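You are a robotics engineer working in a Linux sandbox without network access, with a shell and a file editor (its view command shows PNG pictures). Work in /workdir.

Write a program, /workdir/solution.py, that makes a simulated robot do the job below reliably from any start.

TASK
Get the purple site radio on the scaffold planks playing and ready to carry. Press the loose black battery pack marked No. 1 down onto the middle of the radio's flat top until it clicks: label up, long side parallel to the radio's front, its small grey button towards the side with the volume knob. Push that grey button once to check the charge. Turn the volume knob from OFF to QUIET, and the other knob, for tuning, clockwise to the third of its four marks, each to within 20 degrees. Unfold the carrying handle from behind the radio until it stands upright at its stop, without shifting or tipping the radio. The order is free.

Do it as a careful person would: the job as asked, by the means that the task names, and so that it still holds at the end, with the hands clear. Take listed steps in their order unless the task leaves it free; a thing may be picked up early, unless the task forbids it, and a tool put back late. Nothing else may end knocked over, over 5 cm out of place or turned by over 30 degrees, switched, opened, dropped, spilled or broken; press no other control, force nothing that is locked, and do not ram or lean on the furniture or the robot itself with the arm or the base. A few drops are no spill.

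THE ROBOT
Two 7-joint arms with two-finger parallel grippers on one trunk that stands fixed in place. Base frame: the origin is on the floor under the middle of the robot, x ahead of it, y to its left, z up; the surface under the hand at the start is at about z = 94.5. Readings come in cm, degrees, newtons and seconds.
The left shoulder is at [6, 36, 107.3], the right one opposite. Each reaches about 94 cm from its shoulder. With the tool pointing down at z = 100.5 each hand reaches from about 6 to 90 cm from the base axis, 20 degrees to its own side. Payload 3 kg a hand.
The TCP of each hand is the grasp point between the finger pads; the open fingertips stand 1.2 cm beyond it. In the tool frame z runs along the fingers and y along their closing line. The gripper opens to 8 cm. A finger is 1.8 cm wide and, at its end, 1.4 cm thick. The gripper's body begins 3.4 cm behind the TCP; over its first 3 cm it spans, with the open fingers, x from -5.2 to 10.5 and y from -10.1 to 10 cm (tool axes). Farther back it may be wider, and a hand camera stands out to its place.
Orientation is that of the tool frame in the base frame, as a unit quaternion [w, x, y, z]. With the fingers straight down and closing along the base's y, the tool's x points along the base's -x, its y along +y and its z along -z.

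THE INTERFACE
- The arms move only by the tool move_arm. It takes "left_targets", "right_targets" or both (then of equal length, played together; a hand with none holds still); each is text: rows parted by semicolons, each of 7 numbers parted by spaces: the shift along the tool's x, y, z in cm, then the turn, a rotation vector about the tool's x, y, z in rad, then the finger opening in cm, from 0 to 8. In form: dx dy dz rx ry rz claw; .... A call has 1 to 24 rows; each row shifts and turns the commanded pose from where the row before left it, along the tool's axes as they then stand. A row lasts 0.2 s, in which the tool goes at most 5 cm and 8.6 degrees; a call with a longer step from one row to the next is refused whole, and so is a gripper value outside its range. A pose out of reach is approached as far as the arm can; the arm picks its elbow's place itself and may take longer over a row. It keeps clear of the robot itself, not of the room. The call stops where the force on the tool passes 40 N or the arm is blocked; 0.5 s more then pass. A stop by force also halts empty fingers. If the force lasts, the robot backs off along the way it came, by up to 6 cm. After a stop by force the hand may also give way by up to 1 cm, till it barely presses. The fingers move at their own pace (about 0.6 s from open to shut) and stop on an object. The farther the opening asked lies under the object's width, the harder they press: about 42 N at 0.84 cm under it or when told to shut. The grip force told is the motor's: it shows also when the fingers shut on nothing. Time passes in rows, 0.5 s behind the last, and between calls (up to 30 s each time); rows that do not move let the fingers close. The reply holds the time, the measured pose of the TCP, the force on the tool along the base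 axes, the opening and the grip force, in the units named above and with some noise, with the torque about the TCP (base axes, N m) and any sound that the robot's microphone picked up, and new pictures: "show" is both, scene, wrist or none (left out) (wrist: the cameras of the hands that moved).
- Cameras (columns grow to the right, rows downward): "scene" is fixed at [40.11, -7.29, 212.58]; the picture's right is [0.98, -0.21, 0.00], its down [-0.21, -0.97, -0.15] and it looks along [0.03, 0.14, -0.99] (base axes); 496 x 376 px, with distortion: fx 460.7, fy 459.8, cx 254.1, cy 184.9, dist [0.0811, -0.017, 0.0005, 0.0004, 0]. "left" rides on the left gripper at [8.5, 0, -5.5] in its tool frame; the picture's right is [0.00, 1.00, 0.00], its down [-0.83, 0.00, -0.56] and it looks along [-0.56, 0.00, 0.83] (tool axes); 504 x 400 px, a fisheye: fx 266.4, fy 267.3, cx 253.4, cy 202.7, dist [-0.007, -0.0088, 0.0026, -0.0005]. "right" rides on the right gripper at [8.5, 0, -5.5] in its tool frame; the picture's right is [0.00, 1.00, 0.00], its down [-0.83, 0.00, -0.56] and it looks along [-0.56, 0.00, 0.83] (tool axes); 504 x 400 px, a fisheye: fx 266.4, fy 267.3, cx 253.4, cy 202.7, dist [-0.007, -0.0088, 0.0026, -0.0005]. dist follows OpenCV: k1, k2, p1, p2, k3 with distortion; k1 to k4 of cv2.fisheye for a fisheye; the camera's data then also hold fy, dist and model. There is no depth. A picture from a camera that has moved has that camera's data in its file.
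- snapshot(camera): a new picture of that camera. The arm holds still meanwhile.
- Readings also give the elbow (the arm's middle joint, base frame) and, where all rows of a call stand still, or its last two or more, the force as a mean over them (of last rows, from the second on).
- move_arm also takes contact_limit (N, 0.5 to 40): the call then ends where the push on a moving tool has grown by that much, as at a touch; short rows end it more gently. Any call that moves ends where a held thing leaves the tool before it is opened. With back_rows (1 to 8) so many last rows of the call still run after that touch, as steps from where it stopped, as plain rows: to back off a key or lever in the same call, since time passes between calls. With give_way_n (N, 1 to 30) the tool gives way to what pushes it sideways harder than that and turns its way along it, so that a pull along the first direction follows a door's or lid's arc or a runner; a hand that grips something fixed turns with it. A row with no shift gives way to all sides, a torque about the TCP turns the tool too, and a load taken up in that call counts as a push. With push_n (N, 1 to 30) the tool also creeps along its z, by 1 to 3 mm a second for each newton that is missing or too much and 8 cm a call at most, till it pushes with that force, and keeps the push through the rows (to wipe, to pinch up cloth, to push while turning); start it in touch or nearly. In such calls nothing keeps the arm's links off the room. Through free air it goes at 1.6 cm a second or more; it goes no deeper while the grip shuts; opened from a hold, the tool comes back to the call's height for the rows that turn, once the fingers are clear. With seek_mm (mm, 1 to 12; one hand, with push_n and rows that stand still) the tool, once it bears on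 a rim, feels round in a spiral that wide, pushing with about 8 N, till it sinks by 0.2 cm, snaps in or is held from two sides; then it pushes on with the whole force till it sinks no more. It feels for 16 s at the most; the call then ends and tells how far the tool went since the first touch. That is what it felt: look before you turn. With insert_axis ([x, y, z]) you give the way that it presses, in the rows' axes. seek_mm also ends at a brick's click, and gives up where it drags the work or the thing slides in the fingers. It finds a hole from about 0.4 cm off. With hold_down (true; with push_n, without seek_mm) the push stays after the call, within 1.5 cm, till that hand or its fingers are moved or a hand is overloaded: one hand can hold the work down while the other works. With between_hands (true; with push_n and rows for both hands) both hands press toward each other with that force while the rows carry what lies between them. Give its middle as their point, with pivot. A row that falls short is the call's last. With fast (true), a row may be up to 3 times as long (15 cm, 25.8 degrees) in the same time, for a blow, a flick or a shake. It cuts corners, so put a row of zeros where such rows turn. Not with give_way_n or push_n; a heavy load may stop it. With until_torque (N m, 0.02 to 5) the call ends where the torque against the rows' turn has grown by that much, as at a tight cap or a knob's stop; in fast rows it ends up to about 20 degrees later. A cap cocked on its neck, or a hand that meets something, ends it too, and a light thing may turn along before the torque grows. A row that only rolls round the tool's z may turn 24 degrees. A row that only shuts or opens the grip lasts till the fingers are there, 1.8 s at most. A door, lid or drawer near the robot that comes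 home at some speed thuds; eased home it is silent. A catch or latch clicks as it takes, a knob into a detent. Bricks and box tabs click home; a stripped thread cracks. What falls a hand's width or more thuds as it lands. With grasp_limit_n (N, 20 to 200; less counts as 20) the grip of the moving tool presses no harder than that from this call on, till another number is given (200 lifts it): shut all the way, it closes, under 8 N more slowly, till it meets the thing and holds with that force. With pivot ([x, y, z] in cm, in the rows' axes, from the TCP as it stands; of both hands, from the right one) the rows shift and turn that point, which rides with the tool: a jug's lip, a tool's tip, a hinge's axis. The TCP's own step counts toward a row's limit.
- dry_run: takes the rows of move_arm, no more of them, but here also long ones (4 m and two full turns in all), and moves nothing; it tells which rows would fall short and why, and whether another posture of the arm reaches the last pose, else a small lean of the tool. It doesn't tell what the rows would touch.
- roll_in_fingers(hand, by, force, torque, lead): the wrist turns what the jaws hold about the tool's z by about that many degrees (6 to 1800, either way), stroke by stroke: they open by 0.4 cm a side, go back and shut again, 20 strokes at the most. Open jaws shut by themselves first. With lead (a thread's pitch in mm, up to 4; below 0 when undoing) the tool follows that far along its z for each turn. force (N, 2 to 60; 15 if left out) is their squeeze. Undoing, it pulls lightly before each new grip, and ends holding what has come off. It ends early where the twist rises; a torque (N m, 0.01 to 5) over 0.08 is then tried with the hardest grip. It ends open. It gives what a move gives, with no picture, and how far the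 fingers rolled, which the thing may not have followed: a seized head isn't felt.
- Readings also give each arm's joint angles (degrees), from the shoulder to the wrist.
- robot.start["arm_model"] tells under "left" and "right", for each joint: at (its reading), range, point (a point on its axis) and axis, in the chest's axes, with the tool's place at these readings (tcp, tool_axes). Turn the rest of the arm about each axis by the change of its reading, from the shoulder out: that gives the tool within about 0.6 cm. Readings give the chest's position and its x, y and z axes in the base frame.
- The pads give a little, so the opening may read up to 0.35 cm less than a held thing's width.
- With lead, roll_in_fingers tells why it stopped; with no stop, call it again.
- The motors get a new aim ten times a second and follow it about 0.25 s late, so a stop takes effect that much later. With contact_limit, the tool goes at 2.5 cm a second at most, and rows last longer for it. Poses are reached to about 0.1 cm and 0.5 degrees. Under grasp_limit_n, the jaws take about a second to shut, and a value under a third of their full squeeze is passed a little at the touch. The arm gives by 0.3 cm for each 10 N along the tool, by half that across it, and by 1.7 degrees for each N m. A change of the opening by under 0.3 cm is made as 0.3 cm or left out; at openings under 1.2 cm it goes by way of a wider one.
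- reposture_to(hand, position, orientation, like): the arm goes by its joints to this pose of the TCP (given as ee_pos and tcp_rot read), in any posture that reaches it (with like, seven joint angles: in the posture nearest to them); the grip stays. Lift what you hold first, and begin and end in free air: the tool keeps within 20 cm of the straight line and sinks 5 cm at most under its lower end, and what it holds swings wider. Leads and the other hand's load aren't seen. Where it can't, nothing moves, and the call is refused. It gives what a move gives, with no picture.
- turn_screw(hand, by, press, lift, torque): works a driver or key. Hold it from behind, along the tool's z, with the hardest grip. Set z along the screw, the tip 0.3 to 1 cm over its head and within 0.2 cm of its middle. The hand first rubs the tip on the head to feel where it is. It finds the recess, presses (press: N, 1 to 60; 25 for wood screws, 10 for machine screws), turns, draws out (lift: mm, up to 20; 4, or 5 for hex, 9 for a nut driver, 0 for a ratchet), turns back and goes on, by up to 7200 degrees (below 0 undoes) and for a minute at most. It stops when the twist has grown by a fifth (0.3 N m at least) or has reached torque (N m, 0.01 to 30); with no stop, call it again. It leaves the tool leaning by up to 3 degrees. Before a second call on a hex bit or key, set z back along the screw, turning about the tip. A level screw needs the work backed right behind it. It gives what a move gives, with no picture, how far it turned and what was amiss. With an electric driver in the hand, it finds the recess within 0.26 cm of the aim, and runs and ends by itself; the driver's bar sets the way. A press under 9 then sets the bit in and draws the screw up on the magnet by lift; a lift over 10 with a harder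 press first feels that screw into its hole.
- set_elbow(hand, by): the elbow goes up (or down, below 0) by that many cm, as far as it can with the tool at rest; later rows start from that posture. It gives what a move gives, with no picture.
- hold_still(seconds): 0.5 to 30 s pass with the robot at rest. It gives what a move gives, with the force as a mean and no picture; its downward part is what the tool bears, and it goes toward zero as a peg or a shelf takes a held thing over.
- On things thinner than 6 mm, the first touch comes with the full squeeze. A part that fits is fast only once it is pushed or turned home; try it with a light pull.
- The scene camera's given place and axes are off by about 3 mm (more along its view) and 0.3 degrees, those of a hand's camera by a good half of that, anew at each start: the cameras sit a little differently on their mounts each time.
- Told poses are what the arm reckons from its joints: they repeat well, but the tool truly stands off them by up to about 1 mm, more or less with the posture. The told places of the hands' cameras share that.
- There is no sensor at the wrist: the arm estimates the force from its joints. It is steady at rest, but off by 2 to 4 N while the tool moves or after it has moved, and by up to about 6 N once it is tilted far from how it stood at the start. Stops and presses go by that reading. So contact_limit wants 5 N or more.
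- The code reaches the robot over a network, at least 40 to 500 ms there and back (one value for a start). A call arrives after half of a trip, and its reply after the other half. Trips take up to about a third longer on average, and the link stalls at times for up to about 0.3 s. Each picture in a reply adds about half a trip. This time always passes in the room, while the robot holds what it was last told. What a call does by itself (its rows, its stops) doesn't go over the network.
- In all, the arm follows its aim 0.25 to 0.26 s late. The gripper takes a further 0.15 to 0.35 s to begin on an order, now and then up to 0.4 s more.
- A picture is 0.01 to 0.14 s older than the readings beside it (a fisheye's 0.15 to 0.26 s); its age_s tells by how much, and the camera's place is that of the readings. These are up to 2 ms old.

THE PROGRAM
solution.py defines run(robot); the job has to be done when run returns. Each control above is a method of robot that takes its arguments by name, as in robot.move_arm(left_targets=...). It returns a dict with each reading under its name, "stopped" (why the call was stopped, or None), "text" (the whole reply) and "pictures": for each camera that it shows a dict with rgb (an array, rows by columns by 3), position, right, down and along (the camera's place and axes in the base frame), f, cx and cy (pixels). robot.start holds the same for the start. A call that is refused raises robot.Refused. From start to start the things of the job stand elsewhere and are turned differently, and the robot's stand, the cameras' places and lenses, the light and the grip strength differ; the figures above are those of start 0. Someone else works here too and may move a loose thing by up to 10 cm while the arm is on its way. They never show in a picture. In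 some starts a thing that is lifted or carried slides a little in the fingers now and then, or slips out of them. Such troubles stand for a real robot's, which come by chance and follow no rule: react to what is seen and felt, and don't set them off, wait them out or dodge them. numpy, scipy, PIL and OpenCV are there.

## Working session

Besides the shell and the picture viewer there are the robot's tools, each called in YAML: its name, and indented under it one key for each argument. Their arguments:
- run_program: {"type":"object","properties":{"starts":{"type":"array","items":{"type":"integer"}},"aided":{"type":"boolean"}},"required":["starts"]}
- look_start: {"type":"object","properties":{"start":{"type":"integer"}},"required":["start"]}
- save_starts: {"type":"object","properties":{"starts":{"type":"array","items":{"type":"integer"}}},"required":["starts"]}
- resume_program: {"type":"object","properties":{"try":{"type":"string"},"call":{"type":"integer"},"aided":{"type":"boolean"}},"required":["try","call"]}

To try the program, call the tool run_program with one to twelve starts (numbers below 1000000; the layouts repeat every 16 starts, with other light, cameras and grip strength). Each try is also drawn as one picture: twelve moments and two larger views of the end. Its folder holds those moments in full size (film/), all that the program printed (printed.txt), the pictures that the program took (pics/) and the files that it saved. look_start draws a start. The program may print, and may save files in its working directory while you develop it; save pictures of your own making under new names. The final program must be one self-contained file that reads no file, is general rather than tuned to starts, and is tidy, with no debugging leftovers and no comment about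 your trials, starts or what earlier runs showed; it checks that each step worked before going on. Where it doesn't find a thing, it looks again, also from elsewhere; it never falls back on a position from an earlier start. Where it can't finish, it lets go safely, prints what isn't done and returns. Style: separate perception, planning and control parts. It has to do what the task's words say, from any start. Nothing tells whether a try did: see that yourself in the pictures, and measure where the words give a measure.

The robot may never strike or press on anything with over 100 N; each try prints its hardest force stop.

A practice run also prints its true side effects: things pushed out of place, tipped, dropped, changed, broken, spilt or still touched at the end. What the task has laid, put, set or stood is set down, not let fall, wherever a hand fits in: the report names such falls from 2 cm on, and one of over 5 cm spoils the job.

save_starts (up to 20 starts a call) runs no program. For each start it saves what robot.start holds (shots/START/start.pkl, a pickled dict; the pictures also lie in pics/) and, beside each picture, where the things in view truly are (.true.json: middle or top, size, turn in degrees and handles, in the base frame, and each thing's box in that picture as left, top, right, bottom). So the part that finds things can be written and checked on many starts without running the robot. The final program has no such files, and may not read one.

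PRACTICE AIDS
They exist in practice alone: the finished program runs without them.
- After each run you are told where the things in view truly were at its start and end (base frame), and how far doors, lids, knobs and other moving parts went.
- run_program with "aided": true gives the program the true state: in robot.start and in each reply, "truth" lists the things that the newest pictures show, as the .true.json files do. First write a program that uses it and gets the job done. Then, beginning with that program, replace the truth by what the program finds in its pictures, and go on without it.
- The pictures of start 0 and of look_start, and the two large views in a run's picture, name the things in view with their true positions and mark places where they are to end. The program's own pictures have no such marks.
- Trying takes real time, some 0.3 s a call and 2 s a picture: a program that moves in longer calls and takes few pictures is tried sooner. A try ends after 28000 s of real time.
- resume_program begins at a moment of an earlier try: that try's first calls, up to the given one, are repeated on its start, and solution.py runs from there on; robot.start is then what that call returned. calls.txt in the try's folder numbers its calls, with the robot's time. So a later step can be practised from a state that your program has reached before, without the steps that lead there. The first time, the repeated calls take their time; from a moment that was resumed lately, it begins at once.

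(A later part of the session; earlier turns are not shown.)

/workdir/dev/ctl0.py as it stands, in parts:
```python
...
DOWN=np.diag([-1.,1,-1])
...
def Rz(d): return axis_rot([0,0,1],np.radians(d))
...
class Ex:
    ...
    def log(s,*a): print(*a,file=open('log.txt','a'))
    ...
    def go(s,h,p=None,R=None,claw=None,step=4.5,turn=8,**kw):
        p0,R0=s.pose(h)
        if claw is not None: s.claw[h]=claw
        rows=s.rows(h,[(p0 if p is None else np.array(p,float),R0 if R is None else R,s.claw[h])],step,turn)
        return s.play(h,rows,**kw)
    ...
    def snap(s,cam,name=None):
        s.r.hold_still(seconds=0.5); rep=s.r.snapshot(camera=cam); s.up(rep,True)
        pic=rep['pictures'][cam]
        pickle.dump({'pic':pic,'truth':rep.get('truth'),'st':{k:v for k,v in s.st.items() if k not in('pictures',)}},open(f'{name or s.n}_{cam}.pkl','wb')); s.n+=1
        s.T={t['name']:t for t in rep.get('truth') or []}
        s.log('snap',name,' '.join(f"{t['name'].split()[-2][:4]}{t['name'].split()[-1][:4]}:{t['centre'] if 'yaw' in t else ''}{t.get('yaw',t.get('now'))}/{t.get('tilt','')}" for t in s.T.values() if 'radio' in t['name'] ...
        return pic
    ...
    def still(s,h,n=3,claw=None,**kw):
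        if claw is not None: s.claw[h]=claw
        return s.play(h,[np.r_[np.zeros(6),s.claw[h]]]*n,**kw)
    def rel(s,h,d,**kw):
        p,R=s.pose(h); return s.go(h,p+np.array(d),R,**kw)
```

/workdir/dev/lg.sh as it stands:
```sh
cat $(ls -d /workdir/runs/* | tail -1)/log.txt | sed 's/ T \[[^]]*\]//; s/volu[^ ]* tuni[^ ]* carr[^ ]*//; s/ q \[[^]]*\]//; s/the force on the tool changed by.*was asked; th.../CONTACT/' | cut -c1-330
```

```bash
cd /workdir; for r in 006 008 009 011 013; do echo "== $r"; cat runs/${r}_start5/log.txt | sed 's/ T \[[^]]*\]//; s/volu[^ ]* tuni[^ ]* carr[^ ]*//; s/ q \[[^]]*\]//; s/the force on the tool changed by.*was asked; th.../CONTACT/' | cut -c1-190; done; sed -n '/^def run/,$p' runs/013_start5/solution.py
```

```text
== 006
l 2  > 96.9 [57.84, 11.28, 130.1] F [-0.3, -1.3, 0.5] w 8.0 0.0  
l 1  > 97.7 [57.83, 11.29, 130.05] F [-0.1, -1.7, -0.5] w 8.0 0.0  
l 11 {'contact_limit': 8} > 100.4 [57.84, 11.23, 124.67] F [-0.7, -0.3, -0.4] w 8.0 0.1  
l 1  > 102.1 [57.85, 11.23, 124.68] F [-1.6, 0.9, -1.2] w 7.2 38.1  
l 1  > 102.9 [57.87, 11.23, 124.68] F [-1.7, -0.6, -5.0] w 7.2 37.9  
l 3  > 104.0 [57.88, 11.23, 124.68] F [-1.5, -0.5, -5.8] w 7.2 38.3  
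l 1  > 104.8 [57.91, 11.22, 124.88] F [-0.5, 0.0, -6.6] w 7.2 38.5  
l 3  > 106.0 [57.91, 11.22, 124.88] F [-0.5, 0.0, -6.6] w 7.2 38.1  
l 1  > 106.7 [57.81, 11.25, 125.08] F [-0.6, -0.5, -5.4] w 7.2 38.0  
l 3  > 107.9 [57.82, 11.25, 125.08] F [-0.6, -0.5, -5.2] w 7.2 37.6  
l 1  > 108.7 [57.83, 11.24, 125.3] F [-0.6, -1.1, -6.0] w 7.2 38.1  
l 3  > 109.9 [57.84, 11.23, 125.29] F [-0.6, -1.1, -6.0] w 7.2 37.4  
snap p0 siteradi:[56.6, 11.3, 108.3]-90.0/0 gaugbutt:-0.0/  battpack:[57.8, 11.3, 124.2]-90.0/0
l 2  > 112.0 [57.81, 11.32, 124.89] F [-1.3, 0.5, -6.0] w 7.2 37.6  
l 1  > 112.8 [57.81, 11.29, 124.67] F [-2.1, 0.2, -3.7] w 7.2 38.2  
l 3  > 114.0 [57.81, 11.29, 124.67] F [-1.3, 0.7, -3.2] w 7.2 38.3  
l 1  > 114.8 [57.82, 11.3, 124.67] F [1.1, 1.2, 14.0] w 7.2 38.0  
l 3  > 115.9 [57.83, 11.31, 124.66] F [0.1, 0.0, 4.1] w 7.2 37.7  
l 1  > 116.7 [57.8, 11.31, 124.66] F [-0.1, 0.1, 9.9] w 7.2 38.0  
l 3  > 117.8 [57.8, 11.31, 124.66] F [-0.1, 0.0, 9.7] w 7.2 37.8  
l 1  > 118.6 [57.73, 11.31, 124.63] F [0.1, -0.3, 15.2] w 7.2 37.7  
l 3  > 119.8 [57.73, 11.31, 124.63] F [-0.1, -0.2, 15.5] w 7.2 37.9  
l 1  > 120.6 [57.75, 11.31, 124.63] F [-0.5, 0.6, 20.1] w 7.2 37.6  
l 3  > 121.7 [57.74, 11.3, 124.63] F [-0.7, 0.7, 20.5] w 7.2 38.0  
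l 1  > 122.5 [57.67, 11.3, 124.65] F [-0.2, -0.3, 24.3] w 7.2 36.9  
l 3  > 123.7 [57.66, 11.3, 124.65] F [-0.4, -0.2, 24.9] w 7.2 37.6  
l 1  > 124.4 [57.65, 11.3, 124.65] F [-1.0, -1.3, 30.4] w 7.2 37.9  
l 3  > 125.6 [57.65, 11.3, 124.65] F [-0.8, -1.3, 30.2] w 7.2 38.0  
snap p1 siteradi:[56.5, 11.3, 108.3]-90.0/0 gaugbutt:-0.0/  battpack:[57.6, 11.4, 123.6]-90.0/0
== 008
l 2  > 96.9 [57.84, 11.28, 130.1] F [-0.3, -1.3, 0.5] w 8.0 0.0  
l 1  > 97.7 [57.83, 11.29, 130.05] F [-0.1, -1.7, -0.5] w 8.0 0.0  
l 11 {'contact_limit': 8} > 100.4 [57.84, 11.23, 124.67] F [-0.7, -0.3, -0.4] w 8.0 0.1  
l 1  > 102.1 [57.85, 11.23, 124.68] F [-1.6, 0.9, -1.2] w 7.2 38.1  
l 1  > 102.8 [57.88, 11.24, 125.22] F [-0.7, -0.3, -6.3] w 7.2 38.4  
l 1  > 103.6 [57.7, 11.29, 125.56] F [-1.2, -1.9, -6.6] w 7.2 37.9  
l 12  > 106.6 [57.59, 11.3, 124.66] F [-1.2, 0.9, 20.6] w 7.2 37.8  
l 2  > 107.5 [57.59, 11.3, 124.66] F [-1.4, 0.9, 24.3] w 7.2 37.9  
l 2  > 108.5 [57.56, 11.3, 124.66] F [-1.8, 1.2, 29.8] w 7.2 37.6  
l 2  > 109.5 [57.5, 11.31, 124.66] F [-1.9, 1.3, 33.3] w 7.2 37.2  
l 2  > 110.5 [57.49, 11.31, 124.65] F [-1.9, 2.2, 38.2] w 7.2 37.4  
l 2  > 111.5 [57.6, 11.3, 124.63] F [-1.4, -0.3, -3.2] w 7.2 37.7 stopped in row 2 (left hand): the force on the tool passed its limit at 42 N (the readings ['stops so far: 1, the hardest at
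snap p siteradi:[56.6, 11.3, 108.3]-90.0/0 gaugbutt:-0.0/  battpack:[57.6, 11.4, 123.6]-90.0/0
l 5  > 114.2 [57.71, 11.34, 126.9] F [-0.8, -0.4, -6.9] w 7.2 37.7  ['stops so far: 1, the hardest at 42 N']
l 3  > 115.4 [57.71, 11.35, 126.92] F [-0.8, -0.4, -6.8] w 7.2 38.3  ['stops so far: 1, the hardest at 42 N']
l 4  > 116.7 [57.07, 11.26, 125.49] F [0.6, -0.6, 1.4] w 7.2 36.7  ['stops so far: 1, the hardest at 42 N']
l 12  > 119.8 [56.92, 11.26, 125.43] F [-2.2, 0.3, 0.6] w 7.2 38.1 stopped in row 12 (left hand): the force on the tool passed its limit at 44 N (the reading ['stops so far: 2, the hardest a
l 2  > 120.7 [56.9, 11.26, 125.4] F [-1.2, -0.8, 3.9] w 7.2 37.9  ['stops so far: 2, the hardest at 44 N']
l 2  > 121.7 [56.9, 11.22, 125.39] F [-2.2, -1.2, 10.4] w 7.2 37.4  ['stops so far: 2, the hardest at 44 N']
l 2  > 122.7 [56.86, 11.22, 125.39] F [-1.6, -1.1, 13.3] w 7.2 37.5  ['stops so far: 2, the hardest at 44 N']
l 2  > 123.6 [56.87, 11.22, 125.39] F [-2.0, -0.8, 17.1] w 7.2 37.9  ['stops so far: 2, the hardest at 44 N']
l 2  > 124.6 [56.83, 11.24, 125.36] F [-2.5, -0.5, 22.4] w 7.2 37.6  ['stops so far: 2, the hardest at 44 N']
l 2  > 125.6 [56.78, 11.24, 125.36] F [-2.4, -0.3, 25.3] w 7.2 37.7  ['stops so far: 2, the hardest at 44 N']
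snap p siteradi:[56.5, 11.3, 108.3]-90.0/1 gaugbutt:-0.0/  battpack:[56.8, 11.3, 123.6]-90.0/1
l 4  > 128.2 [57.27, 11.33, 125.37] F [-0.8, -0.2, -4.4] w 7.2 37.7  ['stops so far: 2, the hardest at 44 N']
l 3  > 129.3 [57.28, 11.32, 125.37] F [-0.4, -0.1, -6.3] w 7.2 37.7  ['stops so far: 2, the hardest at 44 N']
l 2  > 130.3 [56.64, 11.33, 125.38] F [-0.6, 0.4, -4.4] w 7.2 37.3  ['stops so far: 2, the hardest at 44 N']
l 12  > 133.3 [56.46, 11.3, 125.35] F [-3.8, 1.6, 37.7] w 7.2 37.4  ['stops so far: 2, the hardest at 44 N']
l 2  > 134.2 [56.47, 11.28, 125.33] F [-1.2, -0.7, -0.7] w 7.2 38.0 stopped in row 2 (left hand): the force on the tool passed its limit at 41 N (the readings ['stops so far: 3, the hardest 
snap p siteradi:[56.6, 11.3, 108.3]-90.0/0 gaugbutt:-0.0/  battpack:[56.5, 11.4, 123.6]-90.0/0
l 4  > 136.7 [56.65, 11.3, 126.95] F [-0.1, -0.5, -6.2] w 7.2 37.9  ['stops so far: 3, the hardest at 44 N']
l 3  > 137.9 [56.64, 11.32, 126.95] F [-0.2, -0.3, -6.1] w 7.2 38.3  ['stops so far: 3, the hardest at 44 N']
snap p1 siteradi:[56.6, 11.3, 108.3]-90.0/0 gaugbutt:-0.0/  battpack:[56.6, 11.4, 125.2]-90.0/0
== 009
l 2  > 96.9 [57.83, 11.28, 130.11] F [-0.3, -1.4, 0.3] w 8.0 0.0  
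l 1  > 97.7 [57.84, 11.25, 130.1] F [-0.2, -1.2, 0.1] w 8.0 0.0  
l 11 {'contact_limit': 8} > 100.4 [57.86, 11.19, 124.68] F [-0.5, -0.3, -0.4] w 8.0 0.1  
l 1  > 102.1 [57.85, 11.19, 124.69] F [0.0, 0.3, 0.3] w 7.2 37.9  
l 1  > 102.8 [57.86, 11.2, 125.23] F [-1.2, -0.2, -7.2] w 7.2 37.9  
l 2  > 103.8 [57.75, 11.36, 126.2] F [0.0, 0.6, -6.2] w 7.2 37.9  
l 1  > 104.6 [57.65, 11.29, 126.05] F [-1.0, 0.8, -6.5] w 7.2 37.9  
l 10 {'contact_limit': 6} > 106.6 [57.66, 11.27, 124.69] F [0.1, 0.2, -5.5] w 7.2 38.0 stopped in row 7 (left hand): CONTACT 
l 20 {'push_n': 30} > 111.1 [57.53, 11.26, 124.7] F [-0.5, 1.0, 25.4] w 7.2 37.8  
snap p siteradi:[56.5, 11.3, 108.3]-90.0/0 gaugbutt:-0.0/  battpack:[57.5, 11.4, 123.6]-90.0/0
l 2  > 113.3 [57.58, 11.26, 124.7] F [0.0, 0.8, 18.1] w 7.2 38.1  
l 2  > 114.2 [57.62, 11.27, 124.68] F [-0.5, 0.5, 11.7] w 7.2 37.2  
l 2  > 115.2 [57.61, 11.27, 124.68] F [0.2, 0.1, 5.6] w 7.2 37.7  
l 2  > 116.2 [57.65, 11.27, 124.68] F [0.8, -0.2, -0.5] w 7.2 38.0  
l 2  > 117.1 [57.68, 11.28, 124.73] F [-1.5, -0.9, -6.6] w 7.2 38.1  
l 2  > 118.1 [57.63, 11.3, 125.15] F [-0.7, 0.2, -6.4] w 7.2 37.9  
snap p siteradi:[56.6, 11.3, 108.3]-90.0/0 gaugbutt:-0.0/  battpack:[57.6, 11.4, 124.1]-90.0/0
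l 12  > 122.3 [57.76, 11.3, 126.06] F [0.1, 0.2, -6.8] w 7.2 37.8  
l 12  > 125.2 [57.69, 11.3, 125.91] F [-0.4, 0.4, -7.5] w 7.2 37.9  
l 10 {'contact_limit': 6} > 127.1 [57.74, 11.31, 124.72] F [-0.4, 0.7, -6.2] w 7.2 38.1 stopped in row 6 (left hand): CONTACT 
l 20 {'push_n': 30} > 131.7 [57.55, 11.3, 124.67] F [-2.7, 1.4, 24.2] w 7.2 37.4  
snap p siteradi:[56.5, 11.3, 108.3]-90.0/0 gaugbutt:-0.0/  battpack:[57.5, 11.1, 123.6]90.0/0
l 2  > 133.8 [57.62, 11.28, 124.68] F [-1.9, 1.9, 17.3] w 7.2 37.5  
l 2  > 134.8 [57.65, 11.28, 124.68] F [-2.1, 1.8, 12.3] w 7.2 37.4  
l 2  > 135.8 [57.67, 11.28, 124.68] F [-0.8, 1.2, 6.4] w 7.2 37.4  
l 2  > 136.7 [57.66, 11.28, 124.68] F [-0.2, 0.3, 3.1] w 7.2 37.8  
l 2  > 137.8 [57.69, 11.27, 124.71] F [-0.7, -0.4, -5.1] w 7.2 37.5  
l 2  > 138.8 [57.74, 11.27, 125.13] F [-0.8, 0.4, -6.1] w 7.2 37.4  
snap p siteradi:[56.6, 11.3, 108.3]-90.0/0 gaugbutt:-0.0/  battpack:[57.7, 11.1, 124.0]90.0/0
== 011
l 2  > 96.9 [57.83, 11.28, 130.11] F [-0.3, -1.4, 0.3] w 8.0 0.0  
l 1  > 97.7 [57.84, 11.25, 130.1] F [-0.2, -1.2, 0.1] w 8.0 0.0  
l 11 {'contact_limit': 8} > 100.4 [57.86, 11.19, 124.68] F [-0.5, -0.3, -0.4] w 8.0 0.1  
l 1  > 102.1 [57.85, 11.19, 124.69] F [0.0, 0.3, 0.3] w 7.2 37.9  
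l 1  > 102.8 [57.86, 11.2, 125.23] F [-1.2, -0.2, -7.2] w 7.2 37.9  
l 2  > 103.8 [58.22, 11.22, 125.83] F [-0.1, -0.1, -6.2] w 7.2 37.9  
l 10 {'contact_limit': 6} > 105.6 [58.2, 11.23, 124.71] F [-0.7, -0.3, -6.4] w 7.2 37.9 stopped in row 6 (left hand): CONTACT 
l 20 {'push_n': 30} > 110.2 [58.12, 11.22, 124.67] F [-1.1, 1.4, 23.6] w 7.2 38.0  
l 4  > 111.6 [58.0, 11.21, 124.66] F [-2.6, 0.5, 35.4] w 7.2 37.9  
snap p siteradi:[56.5, 11.3, 108.3]-90.0/0 gaugbutt:-0.0/  battpack:[58.0, 11.3, 123.6]-90.0/0
l 10  > 115.3 [58.26, 11.24, 125.37] F [-0.4, -0.2, -6.1] w 7.2 38.0  
l 1  > 116.1 [58.67, 11.23, 125.64] F [0.0, -0.6, -6.3] w 7.2 38.2  
l 10 {'contact_limit': 6} > 117.9 [58.68, 11.21, 124.67] F [-1.5, -0.7, -5.4] w 7.2 37.4 stopped in row 6 (left hand): CONTACT 
l 20 {'push_n': 30} > 122.5 [58.58, 11.2, 124.68] F [-0.3, 0.8, 23.5] w 7.2 37.5  
l 4  > 123.8 [58.57, 11.2, 124.68] F [-0.9, 2.3, 36.9] w 7.2 37.8  
snap p siteradi:[56.5, 11.3, 108.3]-90.0/0 gaugbutt:-0.0/  battpack:[58.5, 11.3, 123.6]-90.0/0
l 10  > 127.6 [58.73, 11.15, 125.32] F [-1.3, 0.1, -6.5] w 7.2 38.0  
l 2  > 128.5 [59.24, 11.21, 125.57] F [-1.0, -0.4, -7.2] w 7.2 37.4  
l 10 {'contact_limit': 6} > 130.3 [59.24, 11.28, 124.65] F [-1.2, 0.2, -6.9] w 7.2 37.9 stopped in row 6 (left hand): CONTACT 
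l 20 {'push_n': 30} > 134.9 [59.13, 11.25, 124.65] F [0.4, 1.5, 22.3] w 7.2 37.8  
l 4  > 136.2 [59.11, 11.25, 124.65] F [0.4, 1.8, 34.4] w 7.2 37.7  
snap p siteradi:[56.5, 11.3, 108.3]-90.0/0 gaugbutt:-0.0/  battpack:[59.1, 11.4, 123.6]-90.0/0
l 10  > 140.0 [59.29, 11.25, 125.33] F [-1.4, -0.4, -7.1] w 7.2 37.8  
l 3  > 141.1 [57.96, 11.2, 125.21] F [-0.7, -0.6, -5.7] w 7.2 37.4  
l 5 {'push_n': 30, 'seek_mm': 12} > 158.5 [58.49, 11.09, 124.42] F [-0.5, 1.8, 2.3] w 7.2 37.4  ['the left tool went since the first touch: [0.57, -0.09, -0.21]']
snap p siteradi:[56.6, 11.3, 108.3]-90.0/0 gaugbutt:-0.0/  battpack:[58.4, 11.2, 123.6]-90.0/0
64.2]
left_elbow: [15.8, 31.9, 138.21]
right_ee_pos: [35.03, -24.97, 135.06]
right_tcp_rot: [0.001, 0.001, 1.0, 0.002]
right_force: [-1.4, -2.3, 1.4]
right_mean force: [-0.78, -1.25, 0.89]
right_torque: [0.07, -0.14, -0.03]
right_grip_width: 8.0
right_finger_force: 0.1
right_joint angles: [28.0, -37.4, -4.1, 111.6, -2.4, 105.5, 24.2]
right_elbow: [-4.91, -42.52, 137.41]
left joints allow a turn about the tool's z of: [140.0, -180.0]
the left tool went since the first touch: [0.57, -0.09, -0.21]
chest position: [-0.0, -0.01, 107.3]
chest axes: [[1.0, 0.0, 0.0], [0.0, 1.0, 0.0], [0.0, 0.0, 1.0]]
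== 013
l 2  > 96.9 [57.84, 11.28, 130.1] F [-0.3, -1.3, 0.5] w 8.0 0.0  
l 1  > 97.7 [57.83, 11.29, 130.05] F [-0.1, -1.7, -0.5] w 8.0 0.0  
l 11 {'contact_limit': 8} > 100.4 [57.84, 11.23, 124.67] F [-0.7, -0.3, -0.4] w 8.0 0.1  
l 1  > 102.1 [57.85, 11.23, 124.68] F [-1.6, 0.9, -1.2] w 7.2 38.1  
l 1  > 102.8 [57.88, 11.24, 125.22] F [-0.7, -0.3, -6.3] w 7.2 38.4  
l 1  > 103.6 [58.13, 11.17, 125.87] F [-0.9, -1.3, -6.6] w 7.2 37.9  
l 10 {'contact_limit': 6} > 105.4 [58.18, 11.17, 124.68] F [0.3, -0.9, -5.7] w 7.2 38.4 stopped in row 6 (left hand): CONTACT 
l 20 {'push_n': 30} > 110.0 [58.07, 11.17, 124.66] F [-1.2, -0.8, 24.3] w 7.2 37.9  
snap p siteradi:[56.6, 11.3, 108.3]-90.0/0 gaugbutt:-0.0/  battpack:[58.0, 11.2, 123.6]-90.0/0
l 6  > 112.9 [58.17, 11.16, 124.67] F [-1.1, 1.4, 4.3] w 7.2 38.2  
l 1  > 113.7 [58.18, 11.16, 124.67] F [-1.0, 1.3, 2.2] w 7.2 37.9  
l 1  > 114.5 [58.19, 11.15, 124.67] F [-0.2, 0.3, -0.3] w 7.2 37.2  
l 1  > 115.2 [58.2, 11.16, 124.67] F [-0.5, -0.8, -2.5] w 7.2 38.3  
l 1  > 116.0 [58.22, 11.16, 124.67] F [-0.9, -0.4, -5.6] w 7.2 38.0  
l 1  > 116.8 [58.19, 11.19, 124.88] F [-1.1, 0.1, -6.1] w 7.2 38.1  
l 1  > 117.5 [58.2, 11.2, 124.98] F [0.0, -0.5, -6.7] w 7.2 37.9  
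l 1  > 118.3 [58.09, 11.23, 125.33] F [0.0, 0.3, -6.2] w 7.2 37.7  
l 10 {'contact_limit': 6} > 119.9 [58.07, 11.22, 124.65] F [-1.6, -1.1, -5.5] w 7.2 38.0 stopped in row 5 (left hand): CONTACT 
l 1  > 121.0 [58.06, 11.21, 124.67] F [-0.9, -0.5, 0.1] w 8.0 0.1  
l 2  > 122.0 [58.08, 11.26, 130.65] F [-1.0, -1.1, -0.1] w 8.0 0.1  
l 1  > 123.8 [58.07, 11.25, 130.63] F [-0.7, -0.8, 0.2] w 0.0 29.4  
snap p siteradi:[56.6, 11.3, 108.3]-90.0/0 gaugbutt:-0.0/  battpack:[58.0, 11.3, 123.6]-90.0/0
l 12 {'contact_limit': 6} > 127.5 [57.98, 10.93, 127.81] F [-0.6, 0.8, -0.1] w 0.0 30.0 stopped in row 10 (left hand): CONTACT
l 20 {'push_n': 30} > 132.1 [57.84, 10.92, 127.79] F [-1.1, 1.0, 30.3] w 0.0 29.5  
l 1  > 132.9 [57.88, 10.92, 127.79] F [-0.8, -0.1, 33.9] w 0.0 29.4  
snap p siteradi:[56.6, 11.3, 108.3]-90.0/0 gaugbutt:-0.0/  battpack:[57.9, 11.3, 123.6]-90.0/0
l 2  > 135.0 [58.08, 10.91, 132.77] F [-1.4, 0.0, 0.2] w 0.0 29.0  
l 1  > 136.4 [58.08, 10.98, 132.86] F [-0.8, 0.4, 0.6] w 8.0 0.0  
l 17 {'contact_limit': 8} > 140.3 [58.04, 11.29, 124.72] F [-1.0, 0.2, 0.6] w 8.0 0.1  
l 1  > 142.0 [58.02, 11.29, 124.71] F [0.7, -0.4, 6.0] w 7.2 37.9  
l 1  > 142.8 [58.02, 11.29, 124.71] F [-0.5, -0.6, -1.9] w 7.2 37.7  
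l 1  > 143.6 [58.04, 11.3, 124.77] F [-0.8, 0.4, -5.9] w 7.2 38.2  
l 1  > 144.3 [58.09, 11.29, 124.97] F [-0.8, -0.6, -6.7] w 7.2 38.5  
l 1  > 145.1 [58.04, 11.21, 125.12] F [-0.5, -0.1, -7.4] w 7.2 38.0  
l 1  > 145.9 [58.08, 11.22, 125.5] F [-0.9, -0.5, -7.3] w 7.2 38.0  
l 1  > 146.6 [57.98, 11.24, 125.58] F [-1.1, -0.5, -7.0] w 7.2 37.7  
snap p siteradi:[56.6, 11.3, 108.3]-90.0/0 gaugbutt:-0.0/  battpack:[58.0, 11.2, 124.5]-90.0/0
def run(robot):
    E=Ex(robot)
    c=np.array([56.6,11.3,0]); R=Rz(-90)@DOWN
    E.go('left',[57.8,11.3,130],R,claw=8); E.still('left',1)
    E.go('left',[57.8,11.3,124.7],R,step=0.5,contact_limit=8); E.still('left',1,claw=0)
    E.rel('left',[0,0,0.8])
    E.go('left',[c[0]+1.6,11.2,125.6],R,step=0.5)
    E.rel('left',[0,0,-3],step=0.3,contact_limit=6)
    r=E.still('left',20,push_n=30); E.snap('left','p')
    E.rel('left',[0,0,1.1],step=0.2)
    for k in range(6):
        E.rel('left',[0,0,0.15],step=0.2)
    E.go('left',[c[0]+1.45,11.2,125.3],R,step=0.5)
    E.rel('left',[0,0,-3],step=0.3,contact_limit=6)
    E.still('left',1,claw=8); E.rel('left',[0,0,6]); E.still('left',1,claw=0); E.snap('left','p')
    E.go('left',[c[0]+1.5,10.8,126],R,step=0.4,contact_limit=6)
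    r=E.still('left',20,push_n=30); E.rel('left',[0,0,-0.3]); E.snap('left','p')
    E.rel('left',[0,0,7]); E.still('left',1,claw=8)
    E.go('left',[58,11.3,124.7],R,step=0.5,contact_limit=8); E.still('left',1,claw=0)
    for k in range(6):
        E.rel('left',[0,0,0.15],step=0.2)
    E.snap('left','p')
```

```bash
cd /workdir/dev; cat > e7.py <<'EOF'
def run(robot):
    E=Ex(robot)
    c=np.array([56.6,11.3,0]); R=Rz(-90)@DOWN
    E.go('left',[57.8,11.3,130],R,claw=8); E.still('left',1)
    E.go('left',[57.8,11.3,124.7],R,step=0.5,contact_limit=8); E.still('left',1,claw=0)
    E.rel('left',[0,0,0.8])
    for dx in [0.15,0.6,-0.3,-0.8,2.0,2.5,3.0]:
        E.log('#### dx',dx)
        E.go('left',[c[0]+dx,11.25,127.5],R,step=1)
        E.rel('left',[0,0,-4],step=0.4,contact_limit=6)
        r=E.still('left',15,push_n=30); E.snap('left','p')
        E.rel('left',[0,0,1.2],step=0.2)
        for k in range(5):
            r=E.rel('left',[0,0,0.17],step=0.2)
        if r['left_force'][2]<-10: E.log('HELD'); break
    E.snap('left','p1')
EOF
cat kin.py ctl0.py e7.py > ../solution.py
```

```text
(no output)
```

resume_program:
  try: "004_start5"
  call: 88
  aided: true

```text
start 5: the program ran to its end; ended at 161 s after 51 calls; force stops 0; side effects: battery is still touched; picture: runs/017_start5/film.png
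truly, at the start (base frame, cm): site radio middle [56.6, 11.3, 108.3], turned -90.0 degrees; battery gauge button middle [46.0, -8.0, 100.7], slid to -0.0 (shut 0.0, open 0.3); radio volume knob middle [48.5, 16.3, 108.0], turned to 0.0 degrees (shut 0.0, open 180.0); radio tuning knob middle [48.5, 6.3, 108.0], turned to 0.0 degrees (shut 0.0, open 210.0); radio carrying handle middle [76.2, 11.3, 118.8], turned to -0.0 degrees (shut 0.0, open 90.0)
truly, at the end (base frame, cm): site radio middle [56.7, 11.3, 108.3], turned -90.0 degrees; battery gauge button middle [55.6, 13.3, 127.0], slid to -0.0 (shut 0.0, open 0.3); radio volume knob middle [48.5, 16.3, 108.0], turned to 0.0 degrees (shut 0.0, open 180.0); radio tuning knob middle [48.5, 6.3, 108.0], turned to 0.0 degrees (shut 0.0, open 210.0); radio carrying handle middle [76.3, 11.3, 118.8], turned to -0.0 degrees (shut 0.0, open 90.0); battery pack middle [55.6, 11.3, 123.7], turned -90.0 degrees; adhesive cartridge middle [85.8, 9.2, 96.9], turned 93.0 degrees; masking tape roll middle [85.4, 26.8, 96.9], turned 0.0 degrees
truly, parts that move: battery gauge button slides from 0 (shut) to 3 (open) mm: -0 at the start, -0 to -0 on the way, -0 at the end; radio volume knob turns from 0 (shut) to 180 (open) degrees: 0 at the start, 0 to 0 on the way, 0 at the end; radio tuning knob turns from 0 (shut) to 210 (open) degrees: 0 at the start, 0 to 0 on the way, 0 at the end; radio carrying handle turns from 0 (shut) to 90 (open) degrees: -0 at the start, -0 to -0 on the way, -0 at the end; screw gun bit turns from 0 (shut) to 360 (open) degrees: -0.2 at the start, -0.2 to -0.2 on the way, -0.2 at the end; laser pendulum switch turns from 0 (shut) to 60 (open) degrees: -0 at the start, -0 to -0 on the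 way, -0 at the end
```

```bash
cd /workdir/dev; sh lg.sh | cut -c1-170
```

```text
l 2  > 96.9 [57.82, 11.26, 130.06] F [-0.2, -1.5, 0.3] w 8.0 0.1  
l 1  > 97.7 [57.82, 11.25, 130.07] F [-0.2, -1.5, 0.1] w 8.0 0.1  
l 11 {'contact_limit': 8} > 100.4 [57.87, 11.2, 124.62] F [-0.8, -0.3, -0.4] w 8.0 0.0  
l 1  > 102.1 [57.87, 11.2, 124.63] F [-0.5, -0.1, 0.4] w 7.2 37.5  
l 1  > 103.0 [57.9, 11.21, 125.45] F [-1.6, -0.2, -5.2] w 7.2 38.2  
#### dx 0.15
l 3  > 104.2 [56.69, 11.21, 127.41] F [-0.7, -0.2, -7.4] w 7.2 38.2  
l 10 {'contact_limit': 6} > 106.7 [56.72, 11.2, 124.63] F [0.1, 0.4, -4.3] w 7.2 37.9 stopped in row 9 (left hand): CONTACT 
l 15 {'push_n': 30} > 110.3 [56.57, 11.21, 124.62] F [-2.6, -1.2, 24.7] w 7.2 38.1  
snap p siteradi:[56.5, 11.3, 108.3]-90.0/0 gaugbutt:-0.0/  battpack:[56.5, 11.3, 123.6]-90.0/0
l 7  > 113.4 [56.66, 11.21, 124.65] F [-2.0, 0.3, 2.8] w 7.2 38.3  
l 1  > 114.2 [56.68, 11.21, 124.64] F [-4.1, 0.3, 7.8] w 7.2 38.2  
l 1  > 114.9 [56.7, 11.21, 124.63] F [-0.4, -0.9, -0.8] w 7.2 37.9  
l 1  > 115.7 [56.71, 11.22, 124.7] F [-0.2, 0.4, -6.5] w 7.2 37.7  
l 1  > 116.5 [56.72, 11.23, 124.92] F [-1.0, -0.2, -6.3] w 7.2 38.0  
l 1  > 117.2 [56.69, 11.24, 125.03] F [-1.7, 0.6, -6.7] w 7.2 38.1  
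#### dx 0.6
l 3  > 118.4 [57.21, 11.27, 127.45] F [-0.3, -0.5, -6.5] w 7.2 37.9  
l 10 {'contact_limit': 6} > 121.0 [57.17, 11.25, 124.61] F [0.0, -0.7, -6.1] w 7.2 37.9 stopped in row 10 (left hand): CONTACT
l 15 {'push_n': 30} > 124.5 [57.04, 11.25, 124.6] F [-2.2, -0.4, 23.9] w 7.2 37.8  
snap p siteradi:[56.5, 11.3, 108.3]-90.0/0 gaugbutt:-0.0/  battpack:[57.0, 11.3, 123.6]-90.0/0
l 7  > 127.7 [57.18, 11.24, 124.6] F [-0.1, 0.6, 1.2] w 7.2 38.3  
l 1  > 128.5 [57.17, 11.24, 124.58] F [-3.0, 0.4, 4.5] w 7.2 37.9  
l 1  > 129.3 [57.2, 11.24, 124.58] F [-0.4, -0.1, -3.5] w 7.2 38.2  
l 1  > 130.1 [57.23, 11.24, 124.64] F [-0.7, -0.7, -7.6] w 7.2 37.7  
l 1  > 130.8 [57.25, 11.22, 124.82] F [-0.7, -0.4, -7.1] w 7.2 37.8  
l 1  > 131.6 [57.24, 11.25, 124.96] F [-0.3, 0.5, -6.3] w 7.2 37.7  
#### dx -0.3
l 3  > 132.8 [56.27, 11.24, 127.59] F [0.2, 0.5, -7.5] w 7.2 37.9  
l 10 {'contact_limit': 6} > 135.3 [56.21, 11.28, 124.56] F [-1.2, 0.2, -4.9] w 7.2 37.5 stopped in row 10 (left hand): CONTACT
l 15 {'push_n': 30} > 138.8 [56.16, 11.26, 124.52] F [-3.7, 1.9, 24.9] w 7.2 37.6  
snap p siteradi:[56.6, 11.3, 108.3]-90.0/0 gaugbutt:-0.0/  battpack:[56.1, 11.4, 123.6]-90.0/0
l 7  > 142.0 [56.18, 11.24, 124.47] F [-0.4, -0.2, 2.0] w 7.2 37.7  
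l 1  > 142.8 [56.23, 11.23, 124.46] F [-0.7, 0.2, 3.4] w 7.2 37.6  
l 1  > 143.5 [56.23, 11.22, 124.46] F [-1.7, 1.0, -1.8] w 7.2 37.6  
l 1  > 144.3 [56.25, 11.25, 124.54] F [-0.4, -0.1, -6.5] w 7.2 38.1  
l 1  > 145.1 [56.28, 11.24, 124.78] F [-1.0, 0.4, -6.3] w 7.2 37.5  
l 1  > 145.8 [56.3, 11.26, 124.88] F [-2.2, 0.0, -6.6] w 7.2 37.9  
#### dx -0.8
l 3  > 147.0 [55.75, 11.26, 127.49] F [-1.5, -0.2, -6.8] w 7.2 37.8  
l 10 {'contact_limit': 6} > 149.4 [55.63, 11.2, 124.67] F [-4.1, 1.2, -4.5] w 7.2 38.0 stopped in row 9 (left hand): CONTACT 
l 15 {'push_n': 30} > 153.0 [55.56, 11.22, 124.48] F [-7.6, 2.2, 25.0] w 7.2 37.5  ['heard: snap']
snap p siteradi:[56.6, 11.3, 108.3]-90.0/0 gaugbutt:-0.0/  battpack:[55.5, 11.3, 123.6]-90.0/0
l 7  > 156.1 [55.57, 11.22, 124.46] F [-11.8, 1.6, 5.8] w 7.2 37.9  
l 1  > 156.9 [55.57, 11.22, 124.46] F [-8.4, 1.5, -3.5] w 7.2 37.4  
l 1  > 157.7 [55.57, 11.22, 124.46] F [-9.5, 2.0, -4.8] w 7.2 37.9  
l 1  > 158.4 [55.57, 11.22, 124.46] F [-5.0, -0.4, -7.2] w 7.2 37.8  
l 1  > 159.2 [55.61, 11.22, 124.47] F [-7.6, 0.3, -10.0] w 7.2 38.4  
l 1  > 160.0 [55.62, 11.19, 124.49] F [-6.4, -0.1, -13.5] w 7.2 37.4  
HELD
snap p1 siteradi:[56.7, 11.3, 108.3]-90.0/0 gaugbutt:-0.0/  battpack:[55.6, 11.3, 123.7]-90.0/0
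```

```bash
cd /workdir; cat runs/007_start5/log.txt | sed 's/ T \[[^]]*\]//; s/volu[^ ]* tuni[^ ]* carr[^ ]*//; s/ q \[[^]]*\]//' | cut -c1-170 | sed -n '14,34p'; grep -E "l 7 .*\[5[45]\.|l 7 .*\[56\." runs/012_start14/log.txt | cut -c1-110
```

```text
l 7  > 118.2 [56.82, 11.38, 124.98] F [-0.2, 0.1, -6.2] w 7.2 38.1  
l 3  > 119.4 [56.81, 11.38, 125.01] F [-0.3, 0.0, -6.2] w 7.2 37.6  
l 2  > 120.5 [56.22, 11.26, 125.32] F [-0.9, -1.1, -6.3] w 7.2 37.6  
l 12  > 123.4 [56.11, 11.26, 124.58] F [-3.3, 0.0, 21.2] w 7.2 37.7  
snap p siteradi:[56.5, 11.3, 108.3]-90.0/0 gaugbutt:-0.0/  battpack:[56.1, 11.4, 123.6]-90.0/0
l 7  > 126.6 [56.25, 11.25, 125.03] F [-0.1, -0.5, -6.1] w 7.2 37.5  
l 3  > 127.8 [56.25, 11.26, 125.06] F [-0.2, -0.5, -6.1] w 7.2 37.5  
l 2  > 128.7 [55.79, 11.33, 125.3] F [-0.4, -0.7, -6.6] w 7.2 38.0  
l 12  > 131.7 [55.63, 11.32, 124.57] F [-3.2, 2.6, 22.9] w 7.2 37.1  
snap p siteradi:[56.5, 11.3, 108.3]-90.0/0 gaugbutt:-0.0/  battpack:[55.6, 11.4, 123.6]-90.0/0
l 7  > 134.9 [55.81, 11.34, 125.02] F [-0.3, 0.1, -6.2] w 7.2 37.7  
l 3  > 136.0 [55.8, 11.34, 125.05] F [-0.4, 0.1, -6.2] w 7.2 37.9  
l 2  > 137.0 [55.19, 11.27, 125.32] F [0.2, -0.8, -6.3] w 7.2 38.1  
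l 12  > 140.0 [55.04, 11.28, 124.54] F [-4.8, 2.1, 23.2] w 7.2 38.0  
snap p siteradi:[56.5, 11.3, 108.3]-90.0/0 gaugbutt:-0.0/  battpack:[55.0, 11.4, 123.6]-90.0/0
l 7  > 143.1 [55.21, 11.22, 125.02] F [-1.3, -0.3, -6.8] w 7.2 38.4  
l 3  > 144.3 [55.22, 11.25, 125.05] F [-1.3, -0.3, -7.1] w 7.2 38.1  
l 7  > 146.3 [58.31, 11.33, 125.34] F [-1.5, -0.2, -6.3] w 7.2 37.5  
l 12  > 149.3 [58.18, 11.34, 124.56] F [-0.7, 1.0, 21.9] w 7.2 38.0  
snap p siteradi:[56.5, 11.3, 108.3]-90.0/0 gaugbutt:-0.0/  battpack:[58.2, 11.4, 123.6]-90.0/0
l 7  > 152.4 [58.37, 11.35, 125.08] F [-1.2, 1.0, -5.5] w 7.2 38.3  
l 7  > 50.4 [56.94, 8.99, 124.53] F [-0.8, 1.4, 28.2] T [0.07, 0.57, 0.16] w 7.2 29.2 q [8, 4, 21, 89, -1, 87,
l 7  > 71.8 [56.96, 7.95, 124.49] F [-0.1, 0.3, 26.6] T [0.13, 0.58, 0.16] w 7.2 29.0 q [9, 4, 21, 88, -2, 88,
l 7  > 77.2 [56.9, 9.96, 124.47] F [-0.3, 0.5, 28.8] T [0.25, 0.51, 0.23] w 7.2 28.9 q [8, 2, 20, 90, -1, 87, 
l 7  > 93.4 [55.84, 8.96, 124.44] F [-0.5, 1.0, 26.4] T [0.33, 0.46, 0.11] w 7.2 28.8 q [9, 2, 20, 91, -1, 87,
l 7  > 115.4 [55.97, 8.04, 124.24] F [-2.2, 2.6, 23.5] T [0.29, 0.32, 0.19] w 7.2 28.3 q [10, 3, 20, 90, -1, 8
l 7  > 120.6 [56.0, 10.01, 124.26] F [-2.0, 0.9, 25.1] T [0.32, 0.4, 0.13] w 7.2 28.8 q [8, 1, 19, 92, 0, 86, 
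l 7  > 126.0 [56.98, 6.98, 124.21] F [-0.2, 2.3, 21.4] T [0.2, 0.5, 0.19] w 7.2 28.9 q [10, 6, 21, 87, -2, 88,
l 7  > 131.3 [56.99, 10.98, 124.19] F [-1.4, 3.1, 23.6] T [0.16, 0.55, 0.04] w 7.2 28.5 q [8, 2, 19, 91, -1, 8
l 7  > 159.3 [56.04, 6.99, 124.08] F [-3.5, 3.5, 21.3] T [-0.06, 0.35, -0.07] w 7.2 29.1 q [11, 4, 20, 89, -1,
l 7  > 164.9 [56.04, 11.01, 124.08] F [-2.2, 0.8, 19.6] T [0.16, 0.36, 0.18] w 7.2 29.0 q [8, 0, 18, 94, 0, 86
l 7  > 181.8 [54.95, 8.94, 124.08] F [-1.0, 1.4, 21.2] T [0.24, 0.23, 0.13] w 7.2 28.9 q [10, 0, 19, 94, 0, 86
l 7  > 204.7 [54.97, 7.91, 123.94] F [-2.7, -0.2, 18.7] T [0.14, 0.25, 0.12] w 7.2 29.1 q [10, 1, 20, 93, 0, 8
l 7  > 210.0 [54.97, 9.93, 123.95] F [-2.0, 0.9, 18.2] T [0.27, 0.31, 0.14] w 7.2 28.8 q [9, -1, 18, 95, 0, 85
l 7  > 215.6 [56.98, 5.97, 123.95] F [0.6, 0.7, 16.6] T [0.24, 0.26, 0.11] w 7.2 29.2 q [12, 6, 20, 86, -2, 87
l 7  > 249.6 [55.02, 6.98, 123.7] F [-2.7, 3.5, 14.5] T [0.02, 0.35, 0.03] w 7.2 29.5 q [11, 2, 20, 92, -1, 86
l 7  > 255.2 [54.96, 10.96, 123.67] F [-0.3, 0.8, 12.8] T [0.13, 0.18, 0.08] w 7.2 28.8 q [9, -2, 17, 96, 1, 8
l 7  > 261.0 [55.95, 5.95, 123.69] F [-0.5, 0.5, 15.2] T [0.31, 0.5, 0.03] w 7.2 28.8 q [12, 5, 20, 89, -2, 87
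l 7  > 266.8 [56.14, 12.0, 123.69] F [-1.5, -0.2, 13.9] T [0.24, -0.02, 0.05] w 7.2 29.2 q [9, -1, 17, 95, 0, 
```

```bash
cd /workdir/dev; cat show.py; ls ../runs/003_start5/*.pkl ../runs/002_start0/*.pkl
```

```text
import sys,pickle
from cam import *
out,sc,cols,run=sys.argv[1],float(sys.argv[2]),int(sys.argv[3]),sys.argv[4]
ims=[gam(pickle.load(open(f'{run}/{n}.pkl','rb'))['pic']['rgb'],0.75) for n in sys.argv[5:]]
save(out,cv2.resize(tile(ims,cols),None,fx=sc,fy=sc,interpolation=cv2.INTER_CUBIC))
../runs/002_start0/bat0_right.pkl
../runs/002_start0/bat1_right.pkl
../runs/002_start0/front0_right.pkl
../runs/002_start0/front1_right.pkl
../runs/002_start0/front2_right.pkl
../runs/002_start0/front3_right.pkl
../runs/002_start0/front4_right.pkl
../runs/002_start0/front4_scene.pkl
../runs/002_start0/top0_right.pkl
../runs/003_start5/drag0_right.pkl
../runs/003_start5/drag1_right.pkl
../runs/003_start5/drag2_right.pkl
../runs/003_start5/drag3_right.pkl
../runs/003_start5/drag4_right.pkl
../runs/003_start5/drag5_right.pkl
../runs/003_start5/side0_right.pkl
../runs/003_start5/side1_right.pkl
../runs/003_start5/side2_right.pkl
../runs/003_start5/top0_left.pkl
../runs/003_start5/top1_left.pkl
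../runs/003_start5/top2_left.pkl
../runs/003_start5/top3_left.pkl
```

```bash
cd /workdir/dev; cat > e8.py <<'EOF'
def run(robot):
    E=Ex(robot)
    c=np.array([56.6,11.3,0]); R=Rz(-90)@DOWN
    E.go('left',[57.8,11.3,130],R,claw=8); E.still('left',1)
    E.go('left',[57.8,11.3,124.7],R,step=0.5,contact_limit=8); E.still('left',1,claw=0)
    E.rel('left',[0,0,0.8])
    E.go('left',[c[0]-0.85,11.25,127.5],R,step=1); E.snap('left','p')
    for k in range(12):
        E.rel('left',[0,0,-0.25])
    E.snap('left','p')
    for dx,dy,yaw in [(-1.2,0,0),(-1.5,0,0),(-1.7,0,0),(-1.9,0,0),(-2.2,0,0),(-0.7,0,0),(-0.5,0,0),(-1.2,0.3,0),(-1.2,0.5,0),(-1.2,0.7,0),(-1.2,-0.5,0),(-1.2,-0.7,0),(-1.2,0,4),(-1.2,0,8),(-1.2,0,14)]:
        E.rel('left',[0,0,3],step=0.5)
        E.log('#### ',dx,dy,yaw)
        E.go('left',[c[0]+dx+0.05,11.25+dy,127.5],Rz(yaw)@R,step=1); E.snap('left','p')
        E.rel('left',[0,0,-3.1],step=0.4); E.snap('left','p')
EOF
cat kin.py ctl0.py e8.py > ../solution.py
```

```text
(no output)
```

resume_program:
  try: "004_start5"
  call: 88
  aided: true

```text
start 5: the program ran to its end; ended at 222 s after 127 calls; force stops 0; side effects: battery is still touched; picture: runs/018_start5/film.png
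truly, at the start (base frame, cm): site radio middle [56.6, 11.3, 108.3], turned -90.0 degrees; battery gauge button middle [46.0, -8.0, 100.7], slid to -0.0 (shut 0.0, open 0.3); radio volume knob middle [48.5, 16.3, 108.0], turned to 0.0 degrees (shut 0.0, open 180.0); radio tuning knob middle [48.5, 6.3, 108.0], turned to 0.0 degrees (shut 0.0, open 210.0); radio carrying handle middle [76.2, 11.3, 118.8], turned to -0.0 degrees (shut 0.0, open 90.0)
truly, at the end (base frame, cm): site radio middle [56.5, 11.3, 108.3], turned -90.0 degrees; battery gauge button middle [54.8, 13.3, 127.1], slid to -0.0 (shut 0.0, open 0.3); radio volume knob middle [48.4, 16.3, 107.9], turned to -0.0 degrees (shut 0.0, open 180.0); radio tuning knob middle [48.4, 6.3, 107.9], turned to 0.0 degrees (shut 0.0, open 210.0); radio carrying handle middle [76.0, 11.3, 118.9], turned to -0.0 degrees (shut 0.0, open 90.0); battery pack middle [55.3, 11.3, 123.7], turned -76.0 degrees; adhesive cartridge middle [85.8, 9.2, 96.9], turned 93.0 degrees; masking tape roll middle [85.4, 26.8, 96.9], turned 0.0 degrees
truly, parts that move: battery gauge button slides from 0 (shut) to 3 (open) mm: -0 at the start, -0 to -0 on the way, -0 at the end; radio volume knob turns from 0 (shut) to 180 (open) degrees: 0 at the start, 0 to 0 on the way, -0 at the end; radio tuning knob turns from 0 (shut) to 210 (open) degrees: 0 at the start, 0 to 0 on the way, 0 at the end; radio carrying handle turns from 0 (shut) to 90 (open) degrees: -0 at the start, -0 to -0 on the way, -0 at the end
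```

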